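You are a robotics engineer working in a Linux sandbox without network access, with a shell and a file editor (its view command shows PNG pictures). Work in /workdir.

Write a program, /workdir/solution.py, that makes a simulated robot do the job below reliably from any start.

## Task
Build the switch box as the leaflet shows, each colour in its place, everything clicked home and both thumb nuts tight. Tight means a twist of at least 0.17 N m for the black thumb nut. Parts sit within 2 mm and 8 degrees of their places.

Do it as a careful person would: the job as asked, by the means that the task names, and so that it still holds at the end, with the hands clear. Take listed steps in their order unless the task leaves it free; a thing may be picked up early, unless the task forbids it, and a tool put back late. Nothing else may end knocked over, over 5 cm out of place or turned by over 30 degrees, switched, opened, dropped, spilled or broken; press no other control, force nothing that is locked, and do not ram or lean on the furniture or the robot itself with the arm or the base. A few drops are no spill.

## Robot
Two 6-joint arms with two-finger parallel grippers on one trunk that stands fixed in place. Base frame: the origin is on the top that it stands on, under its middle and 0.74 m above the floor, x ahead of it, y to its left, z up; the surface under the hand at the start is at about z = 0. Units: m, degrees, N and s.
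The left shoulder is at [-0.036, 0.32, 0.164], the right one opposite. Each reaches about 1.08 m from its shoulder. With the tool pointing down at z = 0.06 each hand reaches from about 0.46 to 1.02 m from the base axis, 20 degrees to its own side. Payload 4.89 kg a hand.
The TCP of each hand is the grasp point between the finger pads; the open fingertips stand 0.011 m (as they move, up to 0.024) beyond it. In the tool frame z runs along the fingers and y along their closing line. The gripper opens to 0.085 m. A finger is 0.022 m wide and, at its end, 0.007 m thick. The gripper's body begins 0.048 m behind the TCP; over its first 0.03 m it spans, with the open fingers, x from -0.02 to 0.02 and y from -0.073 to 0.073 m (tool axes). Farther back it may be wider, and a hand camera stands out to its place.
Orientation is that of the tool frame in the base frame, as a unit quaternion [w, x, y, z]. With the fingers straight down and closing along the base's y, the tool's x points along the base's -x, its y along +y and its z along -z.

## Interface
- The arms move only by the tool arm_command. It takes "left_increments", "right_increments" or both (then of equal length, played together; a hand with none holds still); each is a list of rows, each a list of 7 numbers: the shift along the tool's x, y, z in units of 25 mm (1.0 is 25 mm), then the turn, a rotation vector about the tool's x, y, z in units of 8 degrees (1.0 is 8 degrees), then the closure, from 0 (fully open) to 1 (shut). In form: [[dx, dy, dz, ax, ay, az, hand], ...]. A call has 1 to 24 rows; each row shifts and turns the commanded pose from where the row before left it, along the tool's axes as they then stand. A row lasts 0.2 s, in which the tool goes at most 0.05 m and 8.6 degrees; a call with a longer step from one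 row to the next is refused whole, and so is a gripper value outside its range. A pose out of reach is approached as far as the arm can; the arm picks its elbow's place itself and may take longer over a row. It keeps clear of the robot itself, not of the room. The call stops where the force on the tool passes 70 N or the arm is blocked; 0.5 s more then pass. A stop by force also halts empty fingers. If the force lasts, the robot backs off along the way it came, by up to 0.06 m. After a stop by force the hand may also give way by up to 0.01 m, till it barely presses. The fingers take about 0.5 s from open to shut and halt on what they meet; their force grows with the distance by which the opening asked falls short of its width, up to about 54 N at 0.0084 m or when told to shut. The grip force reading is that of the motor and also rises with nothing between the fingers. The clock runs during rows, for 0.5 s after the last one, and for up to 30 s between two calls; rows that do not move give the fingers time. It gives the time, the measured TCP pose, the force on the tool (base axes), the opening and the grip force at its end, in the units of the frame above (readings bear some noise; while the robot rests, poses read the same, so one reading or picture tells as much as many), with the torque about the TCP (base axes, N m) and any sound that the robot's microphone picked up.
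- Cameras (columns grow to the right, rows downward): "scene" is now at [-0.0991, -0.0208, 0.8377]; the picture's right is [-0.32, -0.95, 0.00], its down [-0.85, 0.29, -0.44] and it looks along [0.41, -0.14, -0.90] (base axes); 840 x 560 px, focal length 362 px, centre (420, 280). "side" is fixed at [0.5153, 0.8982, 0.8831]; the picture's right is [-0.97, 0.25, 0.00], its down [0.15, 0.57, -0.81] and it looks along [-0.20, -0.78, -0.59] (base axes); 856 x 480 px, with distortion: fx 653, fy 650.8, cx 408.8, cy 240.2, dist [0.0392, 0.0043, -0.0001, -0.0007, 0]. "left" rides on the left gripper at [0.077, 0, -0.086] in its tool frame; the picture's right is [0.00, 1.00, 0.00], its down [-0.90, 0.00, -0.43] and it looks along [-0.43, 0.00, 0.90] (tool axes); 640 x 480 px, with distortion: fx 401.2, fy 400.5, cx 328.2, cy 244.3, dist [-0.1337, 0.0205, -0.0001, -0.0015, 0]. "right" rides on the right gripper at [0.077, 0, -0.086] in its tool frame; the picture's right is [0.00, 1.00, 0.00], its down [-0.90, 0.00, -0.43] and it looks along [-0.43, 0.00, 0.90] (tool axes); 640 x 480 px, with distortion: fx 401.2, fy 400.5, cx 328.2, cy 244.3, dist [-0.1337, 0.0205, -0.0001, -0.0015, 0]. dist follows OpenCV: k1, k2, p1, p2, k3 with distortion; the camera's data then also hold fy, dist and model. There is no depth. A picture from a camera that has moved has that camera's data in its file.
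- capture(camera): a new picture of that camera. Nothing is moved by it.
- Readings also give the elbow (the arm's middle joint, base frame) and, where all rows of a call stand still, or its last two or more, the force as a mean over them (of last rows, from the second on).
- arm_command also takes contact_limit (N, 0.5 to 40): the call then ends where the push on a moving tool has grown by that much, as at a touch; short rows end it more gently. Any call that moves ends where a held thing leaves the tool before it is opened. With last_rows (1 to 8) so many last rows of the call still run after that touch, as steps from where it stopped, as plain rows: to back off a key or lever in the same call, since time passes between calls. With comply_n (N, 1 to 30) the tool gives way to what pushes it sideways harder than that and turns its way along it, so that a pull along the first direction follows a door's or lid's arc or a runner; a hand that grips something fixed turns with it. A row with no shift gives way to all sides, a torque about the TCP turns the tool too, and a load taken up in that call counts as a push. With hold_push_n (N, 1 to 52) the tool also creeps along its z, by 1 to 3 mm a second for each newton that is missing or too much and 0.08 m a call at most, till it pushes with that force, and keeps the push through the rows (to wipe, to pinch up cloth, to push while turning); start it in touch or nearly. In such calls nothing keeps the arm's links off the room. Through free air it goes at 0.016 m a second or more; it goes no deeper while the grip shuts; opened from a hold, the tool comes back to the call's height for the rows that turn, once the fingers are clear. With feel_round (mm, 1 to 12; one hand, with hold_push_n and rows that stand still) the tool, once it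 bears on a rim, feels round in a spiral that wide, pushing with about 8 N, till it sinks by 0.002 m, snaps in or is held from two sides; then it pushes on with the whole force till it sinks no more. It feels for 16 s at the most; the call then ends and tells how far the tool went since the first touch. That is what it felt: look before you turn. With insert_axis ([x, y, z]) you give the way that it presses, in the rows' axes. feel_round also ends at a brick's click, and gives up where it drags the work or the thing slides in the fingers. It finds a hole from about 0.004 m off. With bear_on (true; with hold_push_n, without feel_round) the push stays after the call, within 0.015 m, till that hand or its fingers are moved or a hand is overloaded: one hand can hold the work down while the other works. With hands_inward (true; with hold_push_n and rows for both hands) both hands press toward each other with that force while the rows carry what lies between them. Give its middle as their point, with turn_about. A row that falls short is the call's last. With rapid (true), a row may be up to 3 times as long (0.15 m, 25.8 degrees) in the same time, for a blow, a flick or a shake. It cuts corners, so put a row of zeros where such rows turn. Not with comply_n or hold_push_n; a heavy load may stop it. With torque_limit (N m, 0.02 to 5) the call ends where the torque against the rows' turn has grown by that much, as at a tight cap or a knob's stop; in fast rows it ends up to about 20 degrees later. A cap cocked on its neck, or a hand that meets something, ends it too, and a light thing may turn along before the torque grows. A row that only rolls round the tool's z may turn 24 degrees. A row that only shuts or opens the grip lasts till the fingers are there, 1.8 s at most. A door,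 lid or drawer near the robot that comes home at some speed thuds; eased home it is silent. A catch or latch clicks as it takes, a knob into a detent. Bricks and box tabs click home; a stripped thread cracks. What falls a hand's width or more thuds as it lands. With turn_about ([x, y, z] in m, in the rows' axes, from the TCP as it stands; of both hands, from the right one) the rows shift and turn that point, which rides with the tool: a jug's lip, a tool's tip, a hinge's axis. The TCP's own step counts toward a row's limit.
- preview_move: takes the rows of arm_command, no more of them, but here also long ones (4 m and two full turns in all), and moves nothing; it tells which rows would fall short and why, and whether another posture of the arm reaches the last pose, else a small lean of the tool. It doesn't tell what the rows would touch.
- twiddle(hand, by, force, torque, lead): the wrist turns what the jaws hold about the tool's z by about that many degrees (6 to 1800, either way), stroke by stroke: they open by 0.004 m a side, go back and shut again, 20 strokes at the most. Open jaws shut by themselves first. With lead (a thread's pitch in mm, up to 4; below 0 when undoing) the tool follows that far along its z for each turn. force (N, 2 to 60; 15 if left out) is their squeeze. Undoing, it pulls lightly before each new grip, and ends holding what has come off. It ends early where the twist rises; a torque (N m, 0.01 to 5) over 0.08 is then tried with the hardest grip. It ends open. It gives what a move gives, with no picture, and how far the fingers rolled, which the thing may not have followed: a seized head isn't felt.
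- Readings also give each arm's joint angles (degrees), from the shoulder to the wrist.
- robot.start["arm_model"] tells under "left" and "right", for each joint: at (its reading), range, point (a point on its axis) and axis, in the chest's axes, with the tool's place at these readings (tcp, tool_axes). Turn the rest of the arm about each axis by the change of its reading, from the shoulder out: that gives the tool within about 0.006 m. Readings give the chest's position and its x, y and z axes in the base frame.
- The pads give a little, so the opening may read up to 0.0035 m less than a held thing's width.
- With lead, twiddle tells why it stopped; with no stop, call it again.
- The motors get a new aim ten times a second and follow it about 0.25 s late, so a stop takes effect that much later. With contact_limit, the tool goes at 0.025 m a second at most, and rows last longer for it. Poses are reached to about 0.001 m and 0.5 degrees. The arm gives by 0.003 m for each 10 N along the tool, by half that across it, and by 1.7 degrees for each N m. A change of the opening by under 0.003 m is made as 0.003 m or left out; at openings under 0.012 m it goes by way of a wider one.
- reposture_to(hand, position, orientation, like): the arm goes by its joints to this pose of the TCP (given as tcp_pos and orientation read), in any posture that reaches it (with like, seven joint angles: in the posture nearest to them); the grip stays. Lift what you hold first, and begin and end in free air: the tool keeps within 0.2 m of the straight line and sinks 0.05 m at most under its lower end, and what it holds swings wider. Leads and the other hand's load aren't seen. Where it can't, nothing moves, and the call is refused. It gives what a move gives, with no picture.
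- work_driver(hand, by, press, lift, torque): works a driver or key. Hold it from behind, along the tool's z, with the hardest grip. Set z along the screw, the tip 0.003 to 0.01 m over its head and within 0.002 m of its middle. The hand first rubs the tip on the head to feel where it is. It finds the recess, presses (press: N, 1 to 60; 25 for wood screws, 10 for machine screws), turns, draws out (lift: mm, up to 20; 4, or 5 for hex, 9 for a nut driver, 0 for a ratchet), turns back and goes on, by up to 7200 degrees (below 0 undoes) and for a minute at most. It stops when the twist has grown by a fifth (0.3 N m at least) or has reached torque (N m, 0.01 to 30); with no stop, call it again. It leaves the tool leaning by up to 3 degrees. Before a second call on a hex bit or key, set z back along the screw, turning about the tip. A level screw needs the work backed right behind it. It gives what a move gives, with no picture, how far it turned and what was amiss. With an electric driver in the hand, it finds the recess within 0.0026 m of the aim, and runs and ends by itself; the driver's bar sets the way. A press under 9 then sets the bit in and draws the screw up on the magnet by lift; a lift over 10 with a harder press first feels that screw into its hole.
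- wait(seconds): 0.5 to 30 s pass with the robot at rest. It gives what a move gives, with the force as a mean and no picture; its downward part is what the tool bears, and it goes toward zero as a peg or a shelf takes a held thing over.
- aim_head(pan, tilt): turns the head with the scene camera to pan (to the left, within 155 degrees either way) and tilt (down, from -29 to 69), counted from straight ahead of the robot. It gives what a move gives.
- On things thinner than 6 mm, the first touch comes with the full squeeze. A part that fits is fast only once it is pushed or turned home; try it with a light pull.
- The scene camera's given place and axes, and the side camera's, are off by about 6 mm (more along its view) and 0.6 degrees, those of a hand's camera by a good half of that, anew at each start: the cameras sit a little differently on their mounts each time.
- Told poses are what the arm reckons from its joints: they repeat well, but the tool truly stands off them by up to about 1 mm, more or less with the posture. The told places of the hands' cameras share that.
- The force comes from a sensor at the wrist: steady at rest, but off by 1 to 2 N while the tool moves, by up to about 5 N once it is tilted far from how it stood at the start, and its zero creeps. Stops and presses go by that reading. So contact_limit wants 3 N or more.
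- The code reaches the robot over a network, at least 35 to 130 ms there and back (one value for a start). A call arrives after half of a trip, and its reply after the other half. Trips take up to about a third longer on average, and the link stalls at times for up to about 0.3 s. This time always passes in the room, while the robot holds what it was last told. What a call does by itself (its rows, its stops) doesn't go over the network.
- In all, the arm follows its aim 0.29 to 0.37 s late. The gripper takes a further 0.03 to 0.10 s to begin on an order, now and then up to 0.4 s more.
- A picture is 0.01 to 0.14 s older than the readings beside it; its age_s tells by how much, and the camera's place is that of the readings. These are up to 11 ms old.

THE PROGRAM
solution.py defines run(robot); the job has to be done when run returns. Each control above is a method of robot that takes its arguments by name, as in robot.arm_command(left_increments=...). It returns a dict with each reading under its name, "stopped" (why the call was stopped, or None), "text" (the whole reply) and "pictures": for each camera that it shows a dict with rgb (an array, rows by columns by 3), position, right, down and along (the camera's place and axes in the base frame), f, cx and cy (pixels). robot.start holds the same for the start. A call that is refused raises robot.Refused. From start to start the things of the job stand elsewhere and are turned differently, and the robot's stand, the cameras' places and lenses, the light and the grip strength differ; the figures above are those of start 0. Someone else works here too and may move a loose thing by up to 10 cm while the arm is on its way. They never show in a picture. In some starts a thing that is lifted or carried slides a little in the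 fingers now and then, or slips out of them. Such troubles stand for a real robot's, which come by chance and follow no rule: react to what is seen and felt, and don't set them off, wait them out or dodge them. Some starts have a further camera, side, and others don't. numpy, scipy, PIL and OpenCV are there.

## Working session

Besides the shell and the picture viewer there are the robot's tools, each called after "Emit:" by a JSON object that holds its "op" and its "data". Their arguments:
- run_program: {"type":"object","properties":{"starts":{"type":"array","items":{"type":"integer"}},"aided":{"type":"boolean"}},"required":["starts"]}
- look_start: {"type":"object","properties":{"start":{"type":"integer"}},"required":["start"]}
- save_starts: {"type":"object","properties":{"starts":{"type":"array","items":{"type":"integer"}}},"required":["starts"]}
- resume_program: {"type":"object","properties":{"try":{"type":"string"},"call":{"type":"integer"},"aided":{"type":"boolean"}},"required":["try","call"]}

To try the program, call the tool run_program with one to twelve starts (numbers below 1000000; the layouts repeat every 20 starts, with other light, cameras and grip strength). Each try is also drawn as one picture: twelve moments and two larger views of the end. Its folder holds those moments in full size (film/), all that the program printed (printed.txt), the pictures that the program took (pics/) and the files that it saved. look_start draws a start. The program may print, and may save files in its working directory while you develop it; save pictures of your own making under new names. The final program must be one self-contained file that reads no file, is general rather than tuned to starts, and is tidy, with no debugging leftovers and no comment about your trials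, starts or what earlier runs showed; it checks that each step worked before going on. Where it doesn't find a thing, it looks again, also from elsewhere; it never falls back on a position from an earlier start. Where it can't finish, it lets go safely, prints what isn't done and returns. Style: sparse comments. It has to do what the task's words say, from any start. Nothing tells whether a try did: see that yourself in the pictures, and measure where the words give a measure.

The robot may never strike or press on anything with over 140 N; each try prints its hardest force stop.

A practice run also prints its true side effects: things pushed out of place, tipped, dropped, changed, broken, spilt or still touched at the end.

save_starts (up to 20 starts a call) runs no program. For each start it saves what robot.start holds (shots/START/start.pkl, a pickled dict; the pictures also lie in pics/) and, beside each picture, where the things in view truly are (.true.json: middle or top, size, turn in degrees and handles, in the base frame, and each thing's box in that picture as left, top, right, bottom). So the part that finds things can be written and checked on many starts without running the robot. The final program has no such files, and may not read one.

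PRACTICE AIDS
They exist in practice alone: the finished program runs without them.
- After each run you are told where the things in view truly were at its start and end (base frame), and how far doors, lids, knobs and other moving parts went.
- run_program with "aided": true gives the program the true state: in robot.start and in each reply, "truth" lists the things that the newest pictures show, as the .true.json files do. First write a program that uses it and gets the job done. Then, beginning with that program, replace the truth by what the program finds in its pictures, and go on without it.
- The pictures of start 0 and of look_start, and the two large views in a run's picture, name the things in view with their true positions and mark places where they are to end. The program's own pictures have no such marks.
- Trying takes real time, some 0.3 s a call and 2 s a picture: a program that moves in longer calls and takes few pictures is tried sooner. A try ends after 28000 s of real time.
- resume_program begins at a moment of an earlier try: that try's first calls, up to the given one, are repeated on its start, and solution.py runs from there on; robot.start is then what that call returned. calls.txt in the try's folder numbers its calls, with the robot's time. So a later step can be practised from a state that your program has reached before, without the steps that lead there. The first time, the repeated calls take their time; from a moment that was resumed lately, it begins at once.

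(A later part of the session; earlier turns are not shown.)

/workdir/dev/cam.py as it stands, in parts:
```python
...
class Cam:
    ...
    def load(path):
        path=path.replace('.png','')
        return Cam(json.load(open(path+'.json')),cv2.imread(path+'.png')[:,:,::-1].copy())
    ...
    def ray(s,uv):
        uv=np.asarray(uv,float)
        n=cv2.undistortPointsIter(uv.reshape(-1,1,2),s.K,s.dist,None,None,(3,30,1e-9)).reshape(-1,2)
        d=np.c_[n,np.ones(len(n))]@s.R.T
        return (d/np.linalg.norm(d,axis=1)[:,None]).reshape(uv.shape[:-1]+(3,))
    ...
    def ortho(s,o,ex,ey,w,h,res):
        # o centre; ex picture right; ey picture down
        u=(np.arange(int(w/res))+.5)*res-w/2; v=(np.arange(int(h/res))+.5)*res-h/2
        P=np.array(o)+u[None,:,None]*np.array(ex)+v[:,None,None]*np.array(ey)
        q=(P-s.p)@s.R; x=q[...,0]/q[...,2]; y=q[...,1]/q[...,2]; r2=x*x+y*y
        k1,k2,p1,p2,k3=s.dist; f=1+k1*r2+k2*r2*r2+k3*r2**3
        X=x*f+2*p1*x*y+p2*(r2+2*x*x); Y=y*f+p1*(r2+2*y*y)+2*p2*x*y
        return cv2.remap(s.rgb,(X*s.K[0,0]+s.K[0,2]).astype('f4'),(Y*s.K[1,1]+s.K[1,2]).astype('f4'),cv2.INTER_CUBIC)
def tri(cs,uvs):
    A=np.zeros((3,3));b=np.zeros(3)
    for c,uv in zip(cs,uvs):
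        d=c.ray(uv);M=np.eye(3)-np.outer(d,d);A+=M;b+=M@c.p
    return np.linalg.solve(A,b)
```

View /workdir/tmp/m.png

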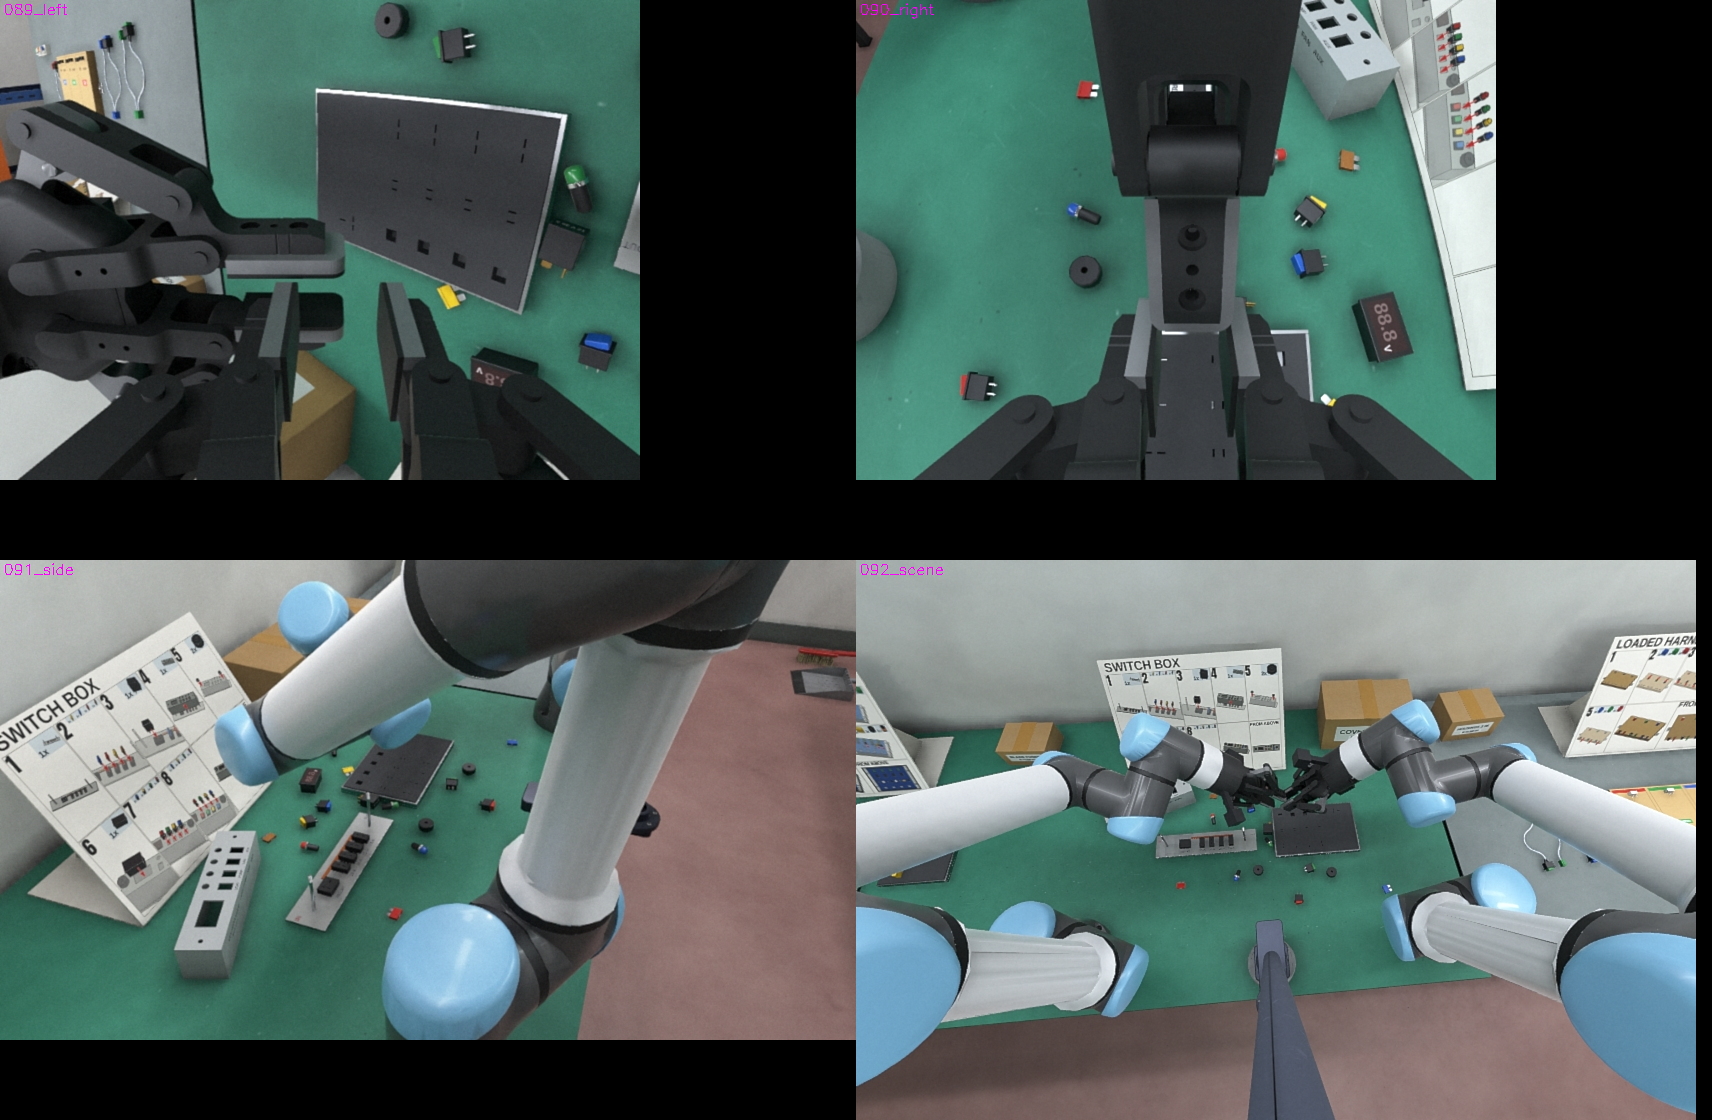

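```bash
cd /workdir; cat > dev/base1.py <<'EOF'
import numpy as np, cv2, pickle, os, sys, time
from scipy.spatial.transform import Rotation as Rot
np.set_printoptions(precision=4,suppress=True,linewidth=160)
def unit(v):
    v=np.asarray(v,float); return v/np.linalg.norm(v)
def quat_R(q): return Rot.from_quat([q[1],q[2],q[3],q[0]]).as_matrix()
def R_quat(R):
    q=Rot.from_matrix(R).as_quat(); return [q[3],q[0],q[1],q[2]]
def rot(axis,deg): return Rot.from_rotvec(unit(axis)*np.radians(deg)).as_matrix()
DOWN=np.diag([-1.,1,-1]); X,Y,Z=np.eye(3)
def down(yaw=0,pitch=0,roll=0):
    return rot(Z,yaw)@rot(X,roll)@rot(Y,-pitch)@DOWN
CAM=np.array([0.077,0,-0.086]); CAM_ALONG=unit([-0.43,0,0.903])
W_=[0,.0041,.0078,.0129,.0166,.0207,.0255,.0337,.0429,.057,.0851]
def closure(w): return float(np.clip(1-w/0.085,0,1))
def tip(w): return float(np.interp(w,[0,.013,.0207,.0255,.0337,.0429,.057,.085],[.0246,.0246,.0243,.024,.0234,.0223,.0199,.0111]))
LOG=[]
class Arm:
    def __init__(s,bot,h):
        s.b=bot;s.h=h;s.p,s.R=s.pose();s.c=0.
    def pose(s):
        return np.array(s.b.last[s.h+'_tcp_pos']),quat_R(s.b.last[s.h+'_orientation'])
    def get(s,k): return s.b.last[s.h+'_'+k]
    def err(s,p=None,R=None):
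        p1,R1=s.pose(); p=s.p if p is None else p; R=s.R if R is None else R
        return ((p1-p)*1000).round(2),np.degrees(Rot.from_matrix(R1@R.T).as_rotvec()).round(2)
    def rows(s,p1,R1=None,step=0.04,turn=7.5):
        p1=np.asarray(p1,float);R1=s.R if R1 is None else R1
        rv=Rot.from_matrix(s.R.T@R1).as_rotvec()
        n=max(1,int(np.ceil(max(np.linalg.norm(p1-s.p)/step,np.degrees(np.linalg.norm(rv))/turn)-1e-6)))
        out=[];R=s.R
        for i in range(n):
            d=R.T@(p1-s.p)/n
            out.append([*(d/0.025),*(np.degrees(rv)/n/8),s.c])
            R=R@Rot.from_rotvec(rv/n).as_matrix()
        s.p,s.R=p1.copy(),R1.copy()
        return [[float(x) for x in r] for r in out]
    def still(s,n=1): return [[0.]*6+[s.c]]*n
    def cmd(s,rows,**kw):
        for i in range(0,len(rows),24):
            s.b.last=s.b.r.arm_command(**{s.h+'_increments':rows[i:i+24]},**kw)
            if s.b.last['stopped']:
                print('STOP',s.b.last['stopped'][:110]); s.p=s.pose()[0]; break
        if 'hold_push_n' in kw: s.p=s.pose()[0]
        return s.b.last
    def move(s,p,R=None,w=None,step=0.04,turn=7.5,**kw):
        if w is not None: s.c=closure(w)
        return s.cmd(s.rows(p,R,step,turn),**kw)
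    def grip(s,w):
        s.c=closure(w); s.cmd(s.still(1)); return s.get('grip_width'),s.get('finger_force')
    def look(s,target,dist,R):
        s.cmd(s.rows(np.asarray(target)-R@(CAM_ALONG*dist+CAM),R)+s.still(2)); return s.snap()
    def snap(s,tag=''):
        r=s.b.r.capture(camera=s.h); d=dict(r['pictures'][s.h]); d.update(hand=s.h,tag=tag,tcp=s.pose(),width=s.get('grip_width'),truth=r.get('truth'))
        LOG.append(d); return d
class Bot:
    def __init__(s,robot):
        s.r=robot; s.last=robot.start; s.L=Arm(s,'left'); s.R=Arm(s,'right')
    def extra(s):
        return [l for l in s.last['text'].split('\n') if not l.startswith(('left_','right_','chest','head','clock','left joints','right joints'))]
def save(): pickle.dump(LOG,open('log.pkl','wb'))
EOF
cat dev/base1.py > solution.py; cat >> solution.py <<'EOF'
def run(robot):
    b=Bot(robot); L,R=b.L,b.R
    P=np.array([0.3,0.14,0.1])
    L.move(P,down(0)); print('big',L.err())
    for k in range(8):
        T=P+[0.0002*k,0,0]
        L.cmd(L.rows(T+[0,0,.006])+L.rows(T)+L.still(1)); print('updown6',L.err())
    for k in range(8):
        T=P+[0,0.0002*k,0]
        L.cmd(L.rows(T+[0,0,.012])+L.rows(T,step=.004)+L.still(1)); print('updown12 slow',L.err())
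    for k in range(8):
        T=P+[0.0002*k,0.0002*k,0]
        L.cmd(L.rows(T+[.004,.004,.004])+L.still(1)+L.rows(T)+L.still(1)); print('diag',L.err())
    for k in range(8):
        L.move(L.p-[0,0,.001]); print('1mm down',L.err())
    for k in range(5):
        L.move(L.p-[0,0,.002]); print('2mm down',L.err())
    for k in range(5):
        L.move(L.p,rot(Z,.2)@L.R); print('yaw .2',L.err())
    T=np.array([0.36,0.05,0.0])
    R.move([0.35,-0.45,0.3])
    for a in (L,R):
        a.move([0.35,0.05,0.25],down(0))
        for yaw,pitch,roll,d in ((0,0,0,.3),(45,0,0,.3),(90,0,0,.3),(135,0,0,.3),(60,-25,0,.25),(0,-25,0,.25),(0,20,0,.25),(0,0,25,.25),(0,0,-25,.25),(-45,0,0,.3),(-90,0,0,.3),(-135,0,0,.3),(-60,-25,0,.35),(0,0,0,.4)):
            a.look(T,d,down(yaw,pitch,roll)); print(a.err())
        a.move([0.3,0.35 if a is L else -0.33,0.12],down(0))
        for w in (.085,.06,.04,.03,.02,.012,.006,0.085):
            print(w,a.grip(w)); a.cmd(a.still(2)); a.snap('finger')
        a.move([0.35,0.45 if a is L else -0.45,0.3])
    save()
EOF
```

```text
(no output)
```

Emit:
{"op": "run_program", "data": {"starts": [14]}}

```text
start 14: the program ran to its end; ended at 185 s after 154 calls; force stops 0; side effects: none; picture: runs/006_start14/film.png
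truly, at the start (base frame, m): steel chassis middle [0.305, 0.14, 0.036], turned -90.0 degrees; grey cover middle [0.419, 0.279, 0.028], turned -70.0 degrees; brown blade fuse middle [0.446, 0.12, 0.002], turned -12.0 degrees; red blade fuse middle [0.202, 0.201, 0.002], turned -5.0 degrees; yellow blade fuse middle [0.402, -0.089, 0.002], turned 131.0 degrees; plug-in relay middle [0.333, -0.016, 0.008], turned -94.0 degrees; black thumb nut middle [0.199, -0.16, 0.008], turned -56.0 degrees; black thumb nut middle [0.219, 0.015, 0.008], turned 175.0 degrees; panel voltmeter middle [0.446, -0.03, 0.011], turned -78.0 degrees; red rocker switch middle [0.142, -0.075, 0.007], turned -5.0 degrees; green rocker switch middle [0.215, -0.109, 0.007], turned 102.0 degrees; yellow rocker switch middle [0.4, 0.067, 0.007], turned -135.0 degrees; blue rocker switch middle [0.397, 0.023, 0.007], turned 7.0 degrees; red pilot lamp middle [0.371, 0.122, 0.006], turned -172.0 degrees; green pilot lamp middle [0.293, -0.016, 0.006], turned 27.0 degrees; yellow pilot lamp middle [0.453, -0.136, 0.006], turned 117.0 degrees
truly, at the end (base frame, m): steel chassis middle [0.305, 0.14, 0.036], turned -90.0 degrees; grey cover middle [0.419, 0.279, 0.028], turned -70.0 degrees; brown blade fuse middle [0.446, 0.12, 0.002], turned -12.0 degrees; red blade fuse middle [0.202, 0.201, 0.002], turned -5.0 degrees; yellow blade fuse middle [0.402, -0.089, 0.002], turned 131.0 degrees; plug-in relay middle [0.333, -0.016, 0.008], turned -94.0 degrees; black thumb nut middle [0.199, -0.16, 0.008], turned -56.0 degrees; black thumb nut middle [0.219, 0.015, 0.008], turned 175.0 degrees; panel voltmeter middle [0.446, -0.03, 0.011], turned -78.0 degrees; red rocker switch middle [0.142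, -0.075, 0.007], turned -5.0 degrees; green rocker switch middle [0.215, -0.109, 0.007], turned 102.0 degrees; yellow rocker switch middle [0.4, 0.067, 0.007], turned -135.0 degrees; blue rocker switch middle [0.397, 0.023, 0.007], turned 7.0 degrees; red pilot lamp middle [0.371, 0.122, 0.006], turned -172.0 degrees; green pilot lamp middle [0.293, -0.016, 0.006], turned 27.0 degrees; yellow pilot lamp middle [0.453, -0.136, 0.006], turned 117.0 degrees
., 0., 0.]))
2mm down (array([-0.6,  0.2,  0.5]), array([0., 0., 0.]))
2mm down (array([-0.6, -0. ,  0.7]), array([0., 0., 0.]))
2mm down (array([-0.4, -0. ,  0.6]), array([0., 0., 0.]))
2mm down (array([ 0.7, -0. ,  0.7]), array([0., 0., 0.]))
yaw .2 (array([ 0.6, -0. ,  0.6]), array([ 0. ,  0. , -0.2]))
yaw .2 (array([ 0.6, -0. ,  0.6]), array([0.  , 0.  , 0.06]))
yaw .2 (array([ 0.6, -0. ,  0.6]), array([ 0.  ,  0.  , -0.14]))
yaw .2 (array([ 0.6, -0. ,  0.6]), array([ 0.  ,  0.  , -0.34]))
yaw .2 (array([ 0.6, -0. ,  0.6]), array([0.  , 0.  , 0.03]))
(array([0.38, 0.1 , 0.14]), array([0.11, 0.23, 0.11]))
(array([0.26, 0.36, 0.54]), array([ 0.  ,  0.  , -0.23]))
(array([0.3 , 0.48, 0.54]), array([ 0.08, -0.24, -0.08]))
(array([-0.06,  0.36,  0.44]), array([ 0.04,  0.11, -0.18]))
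(array([-0.11,  0.39,  0.09]), array([-0.17,  0.12,  0.01]))
(array([-0.02,  1.  ,  0.29]), array([-0.05,  0.18, -0.22]))
(array([-0.07,  1.  ,  0.44]), array([ 0.  , -0.04,  0.  ]))
(array([-0.52,  0.85,  0.58]), array([-0.18,  0.14, -0.09]))
(array([0.18, 0.55, 0.58]), array([ 0.04,  0.2 , -0.16]))
(array([-0.34,  0.64,  0.44]), array([ 0.06, -0.15, -0.18]))
(array([-0.5 ,  0.82,  0.34]), array([-0.24,  0.24, -0.  ]))
(array([0.34, 0.54, 0.04]), array([0.06, 0.15, 0.03]))
(array([0.19, 1.41, 0.6 ]), array([-0.01,  0.19,  0.18]))
(array([ 0.57,  0.8 , -0.04]), array([ 0.11,  0.  , -0.11]))
0.085 (0.0851, 0.1)
0.06 (0.0603, 0.0)
0.04 (0.0403, 0.0)
0.03 (0.0303, 0.1)
0.02 (0.0204, 0.1)
0.012 (0.0126, 0.0)
0.006 (0.0067, 0.1)
0.085 (0.0847, 0.0)
(array([1.58, 0.3 , 0.54]), array([0., 0., 0.]))
(array([0.06, 0.76, 0.04]), array([-0.19,  0.17, -0.23]))
(array([0.1 , 0.98, 0.34]), array([0.08, 0.08, 0.16]))
(array([0.64, 0.76, 0.34]), array([-0.24, -0.27, -0.13]))
(array([0.49, 1.19, 0.19]), array([ 0.09,  0.11, -0.08]))
(array([0.38, 1.3 , 0.79]), array([-0.09, -0.04,  0.14]))
(array([0.33, 0.6 , 0.54]), array([0.  , 0.08, 0.  ]))
(array([0.28, 1.15, 0.08]), array([-0.04, -0.16,  0.2 ]))
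(array([-0.22,  0.75, -0.02]), array([-0.07, -0.22,  0.05]))
(array([0.16, 1.24, 0.44]), array([-0.11,  0.04, -0.13]))
(array([-0.2 ,  0.82,  0.14]), array([-0.16,  0.32, -0.08]))
(array([-1.46,  0.74,  0.24]), array([0.12, 0.3 , 3.52]))
(array([ 3.09,  0.11, -0.2 ]), array([0.31, 0.05, 3.17]))
(array([ 1.57, -6.3 ,  0.16]), array([0.34, 0.23, 3.21]))
0.085 (0.0851, 0.1)
0.06 (0.0599, 0.1)
0.04 (0.04, 0.1)
0.03 (0.03, 0.0)
0.02 (0.02, 0.2)
0.012 (0.0118, 0.0)
0.006 (0.0063, 0.2)
0.085 (0.0851, 0.1)
```

```bash
cd /workdir; head -45 $(ls -d runs/* | tail -1)/printed.txt
```

```text
big (array([-0.1,  0.7,  0.7]), array([ 0.  , -0.11,  0.  ]))
updown6 (array([0. , 0.6, 0.8]), array([0., 0., 0.]))
updown6 (array([-0.3,  0.6,  0.9]), array([0., 0., 0.]))
updown6 (array([0.3, 0.6, 0.2]), array([0., 0., 0.]))
updown6 (array([0.1, 0.6, 0.5]), array([0., 0., 0.]))
updown6 (array([-0.2,  0.4,  1. ]), array([0., 0., 0.]))
updown6 (array([-0.4,  0.4,  0.6]), array([0., 0., 0.]))
updown6 (array([-0.4,  0.3,  0.8]), array([0., 0., 0.]))
updown6 (array([-0.3,  0.2,  0.3]), array([0., 0., 0.]))
updown12 slow (array([0.2, 0. , 0.1]), array([0., 0., 0.]))
updown12 slow (array([ 0.2, -0.2, -0.1]), array([0., 0., 0.]))
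updown12 slow (array([ 0.1, -0.4, -0.2]), array([0., 0., 0.]))
updown12 slow (array([0.1, 0.3, 0.1]), array([0., 0., 0.]))
updown12 slow (array([0.1, 0.1, 0.3]), array([0., 0., 0.]))
updown12 slow (array([ 0. , -0.1,  0. ]), array([0., 0., 0.]))
updown12 slow (array([ 0. , -0. ,  0.4]), array([0., 0., 0.]))
updown12 slow (array([ 0. , -0.2,  0.1]), array([0., 0., 0.]))
diag (array([0. , 0.3, 0.1]), array([0., 0., 0.]))
diag (array([-0.3,  0.5,  0.5]), array([0., 0., 0.]))
diag (array([-0.1,  0.4,  0.4]), array([0., 0., 0.]))
diag (array([0. , 0.6, 0.3]), array([0., 0., 0.]))
diag (array([-0.1,  0.5,  0.3]), array([0., 0., 0.]))
diag (array([-0.2,  0.6,  0.4]), array([0., 0., 0.]))
diag (array([-0.3,  0.4,  0.3]), array([0., 0., 0.]))
diag (array([-0.3,  0.2,  0.3]), array([0., 0., 0.]))
1mm down (array([-0.4,  0.2,  0.5]), array([0., 0., 0.]))
1mm down (array([-0.3, -0. ,  0.3]), array([0., 0., 0.]))
1mm down (array([-0.5,  0.1,  0.4]), array([0., 0., 0.]))
1mm down (array([-0.5,  0.1,  0.4]), array([0., 0., 0.]))
1mm down (array([-0.4,  0.1,  0.4]), array([0., 0., 0.]))
1mm down (array([-0.5, -0. ,  0.3]), array([0., 0., 0.]))
1mm down (array([-0.4,  0.3,  0.2]), array([0., 0., 0.]))
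1mm down (array([-0.4, -0.1,  0. ]), array([0., 0., 0.]))
2mm down (array([-0.4, -0. , -0.2]), array([0., 0., 0.]))
2mm down (array([-0.6,  0.2,  0.5]), array([0., 0., 0.]))
2mm down (array([-0.6, -0. ,  0.7]), array([0., 0., 0.]))
2mm down (array([-0.4, -0. ,  0.6]), array([0., 0., 0.]))
2mm down (array([ 0.7, -0. ,  0.7]), array([0., 0., 0.]))
yaw .2 (array([ 0.6, -0. ,  0.6]), array([ 0. ,  0. , -0.2]))
yaw .2 (array([ 0.6, -0. ,  0.6]), array([0.  , 0.  , 0.06]))
yaw .2 (array([ 0.6, -0. ,  0.6]), array([ 0.  ,  0.  , -0.14]))
yaw .2 (array([ 0.6, -0. ,  0.6]), array([ 0.  ,  0.  , -0.34]))
yaw .2 (array([ 0.6, -0. ,  0.6]), array([0.  , 0.  , 0.03]))
(array([0.38, 0.1 , 0.14]), array([0.11, 0.23, 0.11]))
(array([0.26, 0.36, 0.54]), array([ 0.  ,  0.  , -0.23]))
```

```bash
cd /workdir; cat > dev/ba.py <<'EOF'
import sys,pickle; sys.path.insert(0,'/workdir/dev')
from cam import *
from scipy.spatial.transform import Rotation as Rot
from scipy.optimize import least_squares
np.set_printoptions(precision=4,suppress=True,linewidth=160)
def fix(d,x):
    c=Cam(d,d['rgb']); c.p=c.p+c.R@x[:3]; c.R=c.R@Rot.from_rotvec(x[3:6]).as_matrix(); return c
def ba(L):
    sift=cv2.SIFT_create(contrastThreshold=0.02)
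    m=np.full((480,640),255,np.uint8); m[295:,:210]=0; m[295:,450:]=0
    F=[sift.detectAndCompute(cv2.resize(cv2.cvtColor(d['rgb'],cv2.COLOR_RGB2GRAY),None,fx=2,fy=2,interpolation=cv2.INTER_CUBIC),cv2.resize(m,None,fx=2,fy=2)) for d in L]
    cs=[Cam(d) for d in L]
    rays=[c.ray((np.array([k.pt for k in f[0]])-0.25+0.5)/2-0.5)@c.R for c,f in zip(cs,F)]
    bf=cv2.BFMatcher(); I=[];J=[];A=[];B=[]
    for i in range(len(L)):
        for j in range(i):
            for a,b in bf.knnMatch(F[i][1],F[j][1],k=2):
                if a.distance<0.65*b.distance: I.append(i);J.append(j);A.append(rays[i][a.queryIdx]);B.append(rays[j][a.trainIdx])
    I,J,A,B=map(np.array,(I,J,A,B))
    Ps=np.array([c.p for c in cs]);Rs=np.array([c.R for c in cs]); n=len(L)
    def gap(x):
        P=Ps+Rs@x[:3]+x[6:6+3*n].reshape(-1,3); R=Rot.from_rotvec(x[6+3*n:].reshape(-1,3)).as_matrix()@Rs@Rot.from_rotvec(x[3:6]).as_matrix()
        a=np.einsum('nij,nj->ni',R[I],A);b=np.einsum('nij,nj->ni',R[J],B)
        nn=np.cross(a,b);s=np.linalg.norm(nn,axis=1);nn/=s[:,None]
        return np.sum((P[I]-P[J])*nn,1),s
    x=np.zeros(6+6*n); g,s=gap(x); ok=(abs(g)<0.01)&(s>0.1); I,J,A,B=I[ok],J[ok],A[ok],B[ok]
    def res(x): return np.r_[gap(x)[0]/0.0003,x[6:6+3*n]/0.0002*2,x[6+3*n:]/0.0005*2]
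    x=least_squares(res,x,loss='soft_l1',x_scale=1e-3).x
    g,s=gap(x); ok=abs(g)<0.0008; I,J,A,B=I[ok],J[ok],A[ok],B[ok]
    r=least_squares(res,x,loss='soft_l1',x_scale=1e-3); x=r.x
    print(len(I),'med gap mm',np.median(abs(gap(x)[0]))*1000,'t',x[:3]*1000,'r',np.degrees(x[3:6]),'view sd',x[6:6+3*n].std()*1000,np.degrees(x[6+3*n:].std()))
    print('  sd',np.sqrt(np.diag(np.linalg.inv(r.jac.T@r.jac)))[:6]*1000)
    return x[:6]
if __name__=='__main__':
    LOG=pickle.load(open(sys.argv[1]+'/log.pkl','rb')); out={}
    for h in ('left','right'):
        out[h]=ba([d for d in LOG if d['hand']==h and d['tag']==''])
        d=[d for d in LOG if d['hand']==h][0]; c=Cam(d); p,R=d['tcp']
        print(R.T@(c.p-p),R.T@c.R)
    pickle.dump(out,open(sys.argv[1]+'/ba.pkl','wb'))
EOF
time python3 dev/ba.py runs/006_start14
python3 - <<'EOF'
import pickle,cv2,numpy as np
L=pickle.load(open('/workdir/runs/006_start14/log.pkl','rb'))
F=[d for d in L if d['tag']=='finger']
a=cv2.resize(F[0]['rgb'][290:480,:,::-1],None,fx=3,fy=3,interpolation=cv2.INTER_CUBIC)
b=np.hstack([cv2.resize(F[i]['rgb'][270:480,220:433,::-1],(640,630),interpolation=cv2.INTER_CUBIC) for i in (2,4,6)])
im=np.vstack([a,b]); im=(255*(im/255.)**0.6).astype('u1')
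cv2.imwrite('/workdir/tmp/m.png',im)
EOF
```

```text
3310 med gap mm 0.020294243522404776 t [  0.2212   1.0841 279.9102] r [ 0.0817 -0.3739  0.1274] view sd 22.801114516030978 0.0005329906445276823
  sd [0.0748 0.1958 1.5441 2.47   2.5436 6.2362]
[ 0.0766  0.0003 -0.0858] [[-0.0003 -0.9024 -0.4309]
 [ 1.      0.0005 -0.0016]
 [ 0.0017 -0.4309  0.9024]]
3401 med gap mm 0.01811155434797222 t [ -0.3355  -0.3871 286.4906] r [-0.0223 -0.7158  1.0266] view sd 23.239133453055413 0.0004338473313737174
  sd [0.0897 0.1336 1.1692 3.0041 3.6211 7.6107]
[ 0.0768 -0.0003 -0.0858] [[-0.0004 -0.9026 -0.4306]
 [ 1.     -0.0001 -0.0007]
 [ 0.0005 -0.4306  0.9026]]
real	0m11.965s
user	0m19.133s
sys	0m0.704s
```

View /workdir/tmp/m.png

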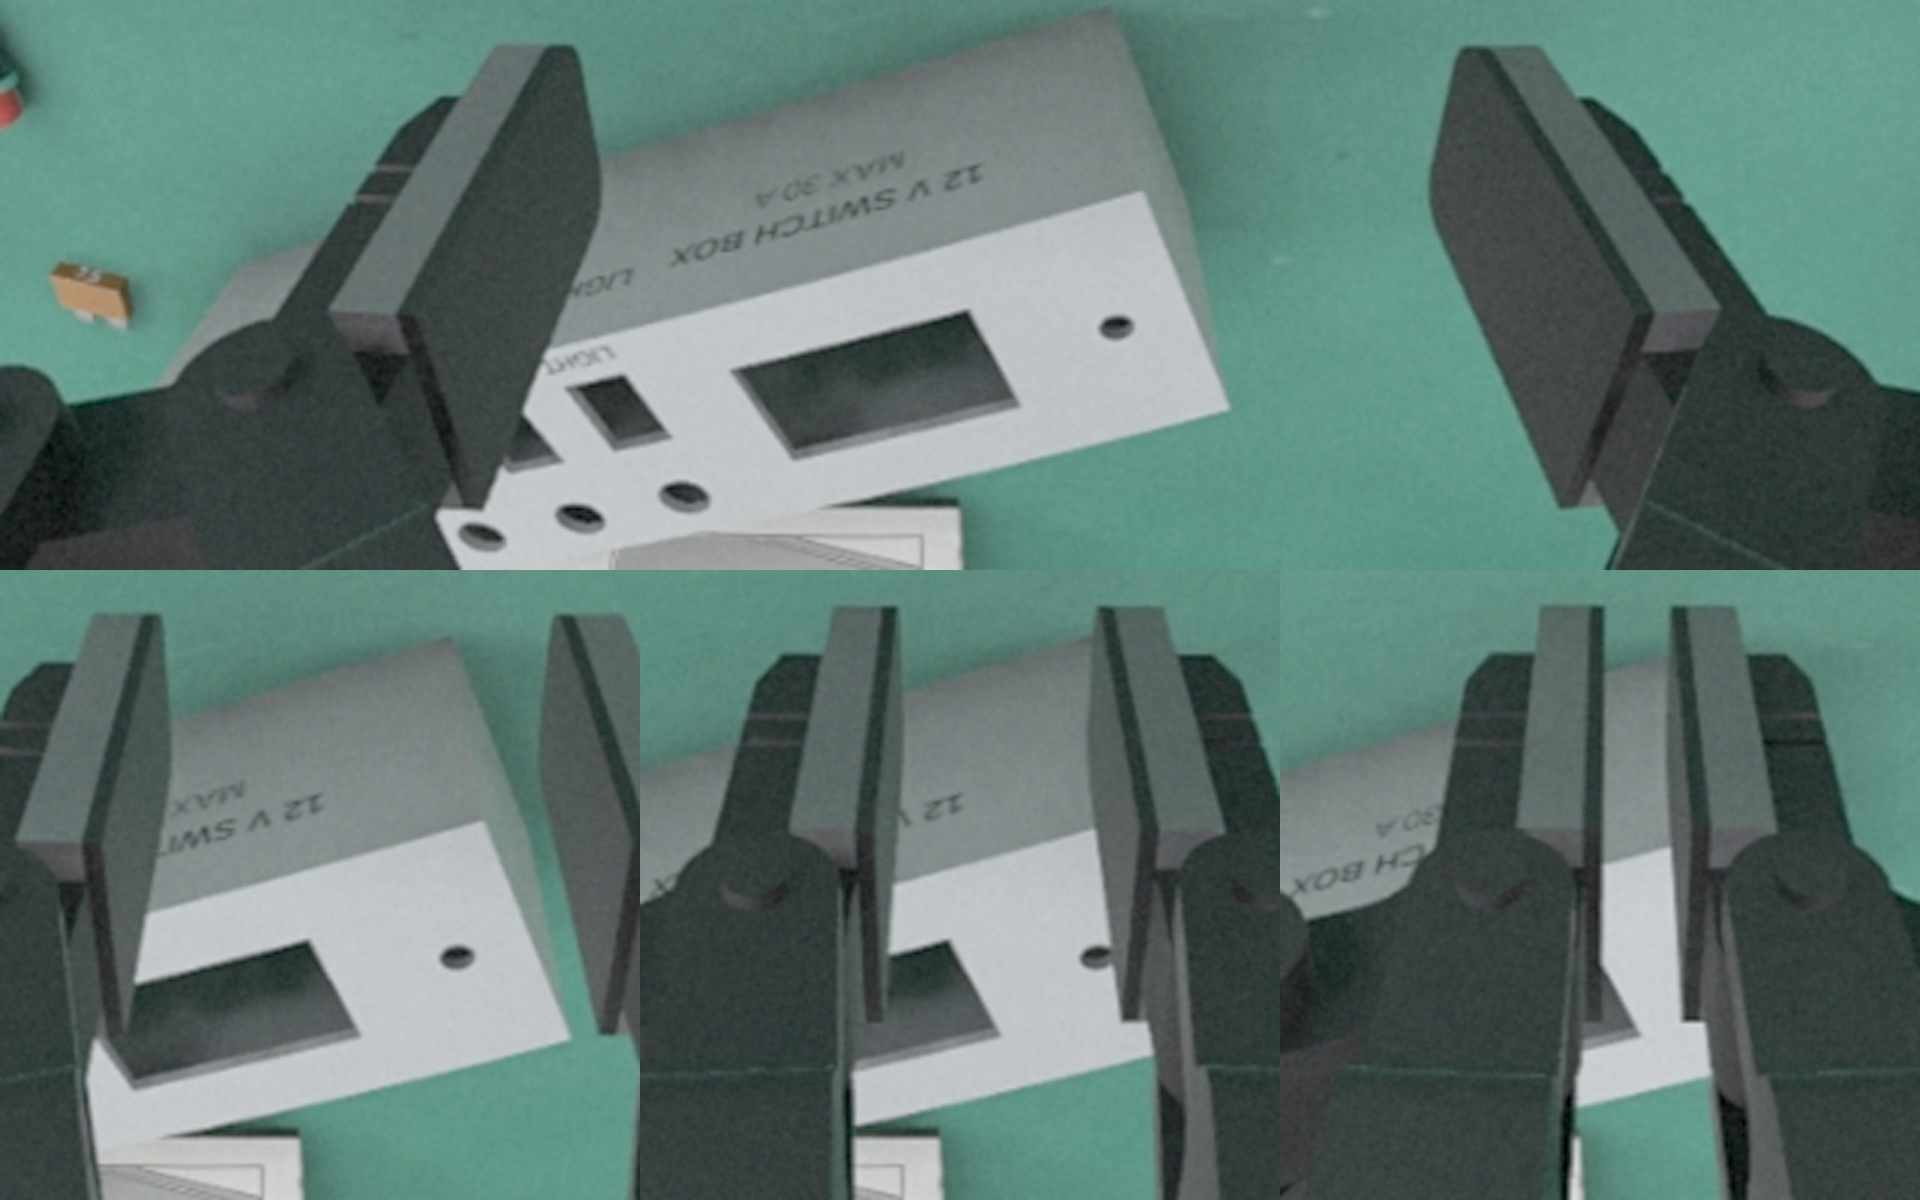

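```bash
cd /workdir; python3 - <<'EOF'
s=open('dev/ba.py').read()
s=s.replace("""        nn=np.cross(a,b);s=np.linalg.norm(nn,axis=1);nn/=s[:,None]
        return np.sum((P[I]-P[J])*nn,1),s""","""        nn=np.cross(a,b);s=np.linalg.norm(nn,axis=1)
        t=P[I]-P[J]; t=t/np.linalg.norm(t,axis=1)[:,None]
        return 0.3*np.sum(t*nn,1)/np.sqrt(np.sum(np.cross(t,a)**2+np.cross(t,b)**2,1)),s""")
s=s.replace("def res(x): return np.r_[gap(x)[0]/0.0003,x[6:6+3*n]/0.0002*2,x[6+3*n:]/0.0005*2]","""def res(x):
        g=gap(x)[0]/0.0003
        return np.r_[g/(1+g*g)**.25,x[6:6+3*n]/0.0002,x[6+3*n:]/0.0005]""")
s=s.replace(",loss='soft_l1'","")
open('dev/ba.py','w').write(s)
EOF
time python3 dev/ba.py runs/006_start14
```

```text
2831 med gap mm 0.098435100247032 t [-2.7172  2.1962  3.0378] r [ 0.0726 -0.176  -0.0979] view sd 0.09176949060356683 0.011146977185983209
  sd [0.1365 0.1417 0.4861 0.3435 0.433  0.9921]
[ 0.0766  0.0003 -0.0858] [[-0.0003 -0.9024 -0.4309]
 [ 1.      0.0005 -0.0016]
 [ 0.0017 -0.4309  0.9024]]
2891 med gap mm 0.09081168857392413 t [-0.9576 -3.4151  1.3238] r [-0.0698 -0.3329  0.0896] view sd 0.08744330264974434 0.011753208637649063
  sd [0.149  0.1365 0.4906 0.3288 0.4643 0.9659]
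[ 0.0768 -0.0003 -0.0858] [[-0.0004 -0.9026 -0.4306]
 [ 1.     -0.0001 -0.0007]
 [ 0.0005 -0.4306  0.9026]]
real	0m12.027s
user	0m19.111s
sys	0m0.768s
```

```bash
cd /workdir; cat > dev/meas.py <<'EOF'
import sys,pickle,glob; sys.path.insert(0,'/workdir/dev')
from cam import *
from scipy.spatial.transform import Rotation as Rot
np.set_printoptions(precision=2,suppress=True,linewidth=160)
X=pickle.load(open('/workdir/runs/006_start14/ba.pkl','rb'))
def ld(n,run='004_start14',h='left'):
    c=Cam.load(f'/workdir/runs/{run}/pics/{n:03d}_{h}'); x=X[h]
    c.p=c.p+c.R@x[:3]; c.R=c.R@Rot.from_rotvec(x[3:6]).as_matrix(); return c
def grid(c,o,yaw,w,h,res,g=0.01,gam=0.7):
    a=np.radians(yaw); ex=np.array([np.cos(a),np.sin(a),0]); ey=np.array([np.sin(a),-np.cos(a),0])
    im=c.ortho(o,ex,ey,w,h,res)[:,:,::-1].copy(); im=(255*(im/255.)**gam).astype('u1')
    for k in range(-40,41):
        u=int(round((k*g+w/2)/res)); v=int(round((k*g+h/2)/res))
        L=12 if k%5 else 24
        cv2.line(im,(u,0),(u,L),(0,0,255),1); cv2.line(im,(0,v),(L,v),(0,0,255),1)
    return im
EOF
python3 - <<'EOF'
import sys; sys.path.insert(0,'/workdir/dev')
from meas import *
F=lambda x,y:(639-x%640,479-y%480)
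c27,c30,c32,c39,c36,c41,c45,c49,c51=[ld(i) for i in (27,30,32,39,36,41,45,49,51)]
print('stud1',tri([c27,c39,c36],[F(255,237),F(265,644),F(736,648)])*1000)
print('stud2',tri([c32,c36],[F(1630,241),F(1153,648)])*1000)
print('plate corner',tri([c27,c39,c36,c30],[F(222,181),F(234,697),F(759,699),F(722,186)])*1000)
print('plate corner',tri([c32,c36,c30],[F(1668,185),F(1137,699),F(1172,188)])*1000)
print('slot',tri([c41,c30,c27],[F(1450,702),F(857,240),F(370,236)])*1000)
print('cover hole',tri([c49,c51],[F(863,1202),F(1401,1180)])*1000,tri([c45,c51],[F(390,1198),F(1768,1178)])*1000)
EOF
```

```text
stud1 [304.94 236.95  71.21]
stud2 [305.5   42.94  70.36]
plate corner [335.02 263.42   3.38]
plate corner [334.58  15.99   4.06]
slot [305.33 185.76  12.58]
cover hole [385.39 369.64  55.46] [452.98 187.88  55.31]
```

```bash
cd /workdir; python3 - <<'EOF'
import sys; sys.path.insert(0,'/workdir/dev')
from meas import *
c27,c30,c32,c39,c36,c41,c45,c49,c51,c47=[ld(i) for i in (27,30,32,39,36,41,45,49,51,47)]
res=0.00015
a=grid(c30,[.305,.14,.003],-90,.27,.075,res)
b=grid(c30,[.305,.14,.012],-90,.27,.045,res)
b2=grid(c41,[.305,.14,.012],-90,.27,.045,res,gam=.5)
c=grid(c47,[.4192,.2788,.056],-69.6,.27,.075,res)
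cv2.imwrite('tmp/m.png',np.vstack([a,b,b2,c])); print(a.shape,b.shape)
EOF
```

```text
(500, 1800, 3) (300, 1800, 3)
```

View /workdir/tmp/m.png

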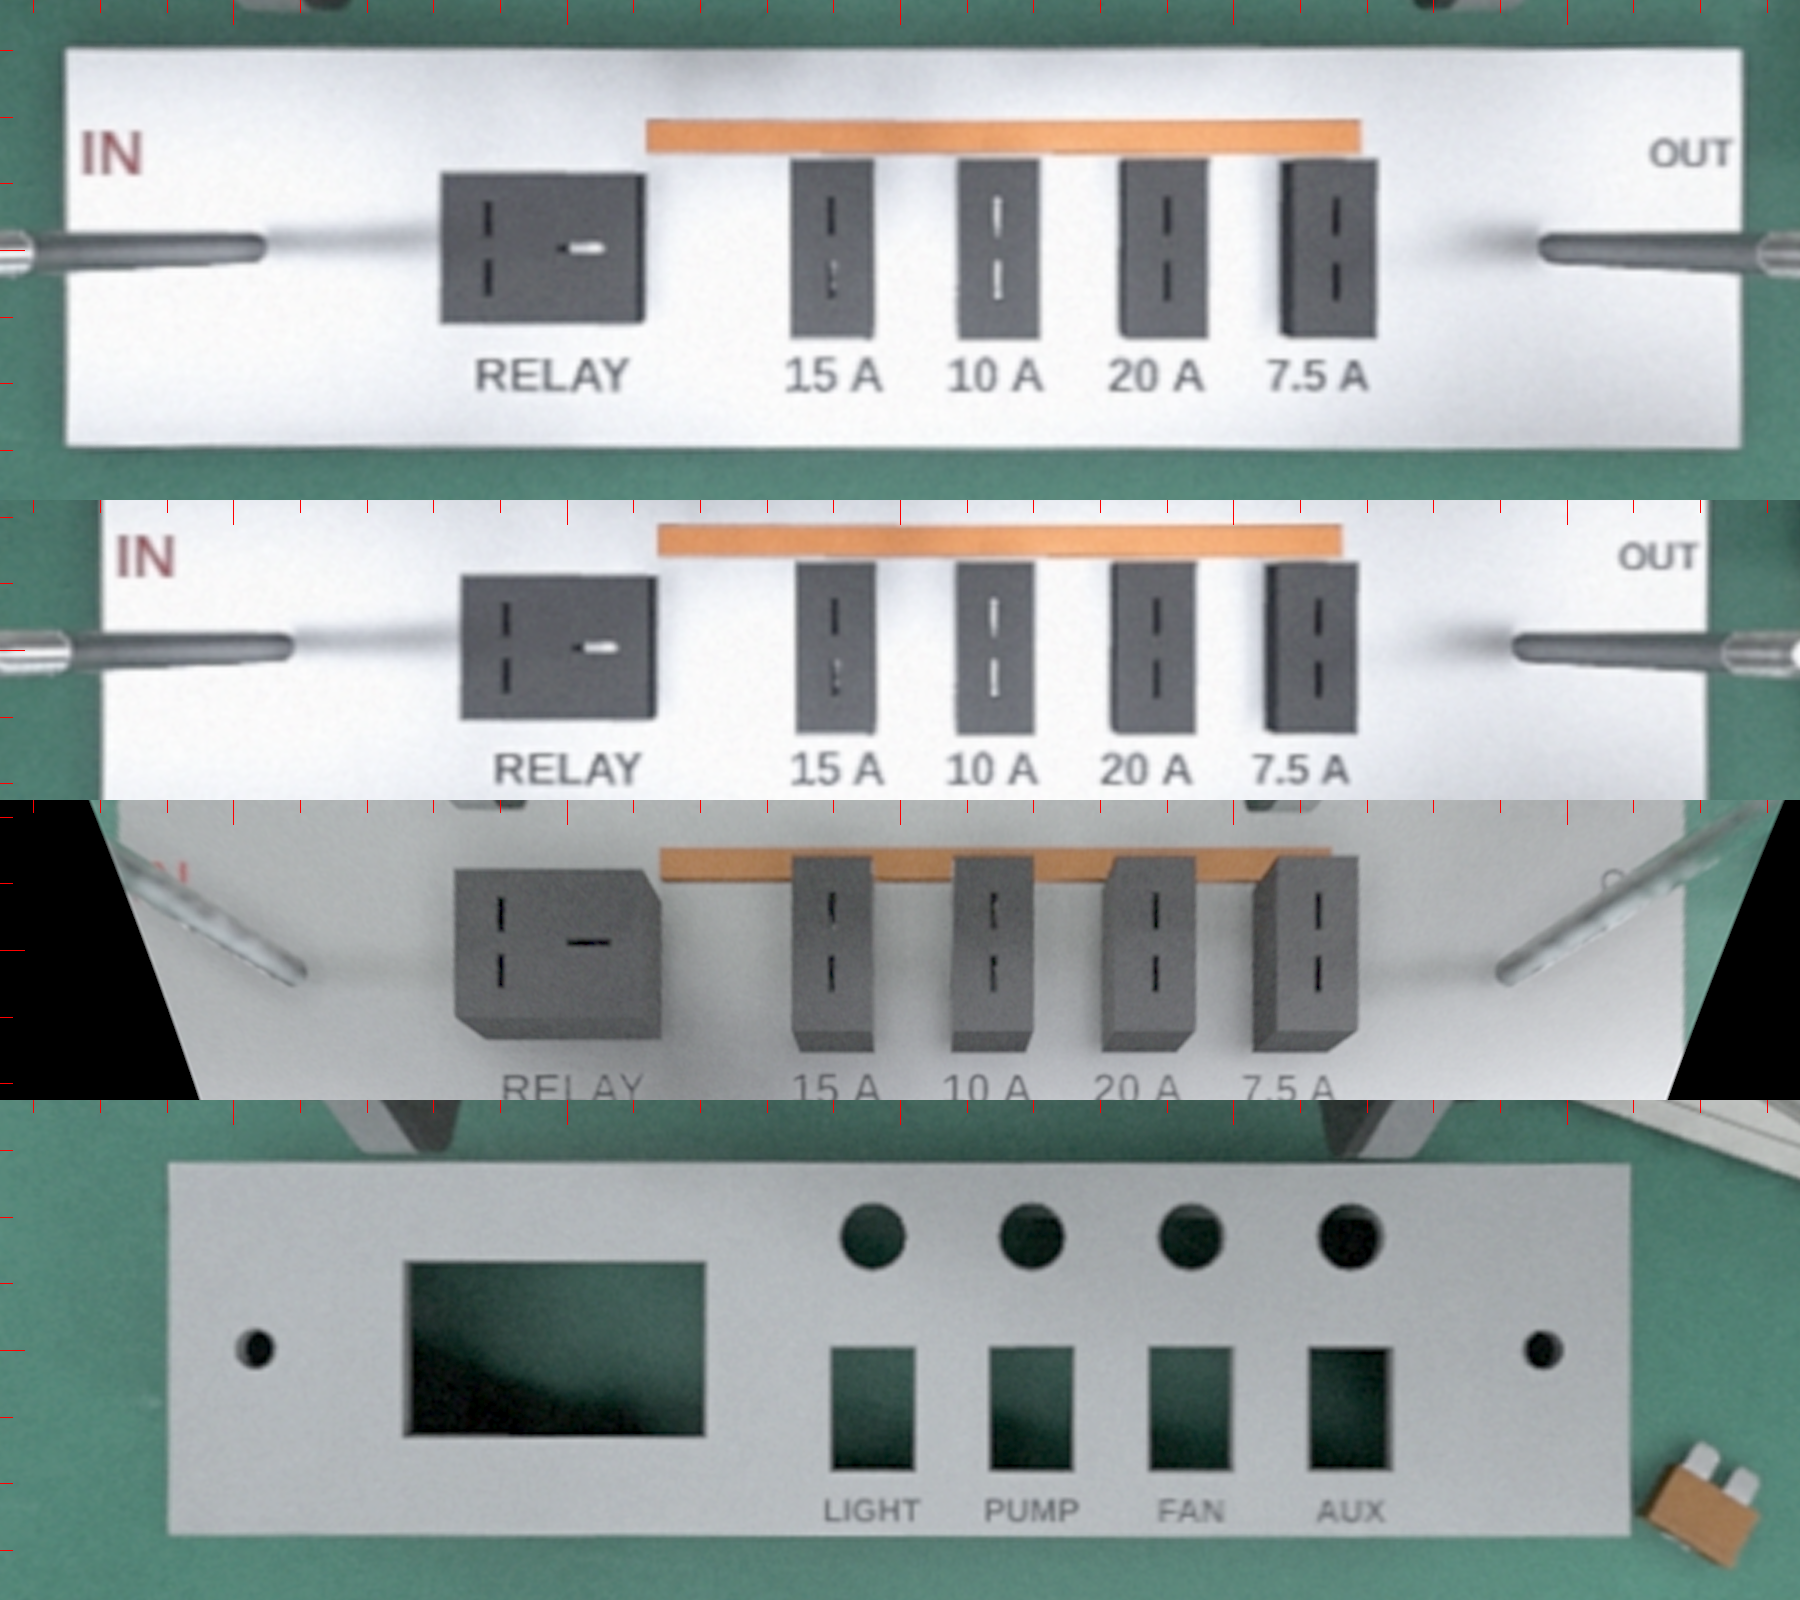

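```bash
cd /workdir; python3 - <<'EOF'
import sys; sys.path.insert(0,'/workdir/dev')
from meas import *
res=0.0001
G=lambda n,p,z,yaw:grid(ld(n),[*p,z],yaw,.045,.045,res,g=.005,gam=.6)
ims=[G(55,[.446,.12],.004,-12+90),G(60,[.4,.067],.014,-135+90),G(64,[.397,.023],.014,7+90),G(74,[.333,-.016],.015,-94+180),
G(78,[.293,-.016],.006,27+90),G(83,[.219,.015],.016,0),G(30,[.371,.122],.006,-172+90),G(30,[.202,.201],.004,-5+90),
G(57,[.446,.12],.004,-12+90),G(62,[.4,.067],.014,-135+90),G(67,[.397,.023],.014,7+90),G(76,[.333,-.016],.015,-94+180)]
cv2.imwrite('tmp/m.png',np.vstack([np.hstack(ims[i:i+4]) for i in (0,4,8)]))
for n in (55,60,64,74,78,83,57,62,67,76): print(n,ld(n).p*1000)
EOF
```

```text
55 [448.89 117.57 171.67]
60 [402.49  64.67 171.97]
64 [399.6   19.7  172.25]
74 [334.51 -18.71 171.37]
78 [295.02 -18.12 171.98]
83 [221.    12.19 171.06]
57 [356.66 117.18 133.82]
62 [311.56  64.58 133.41]
67 [308.25  20.99 133.69]
76 [244.84 -18.34 133.8 ]
```

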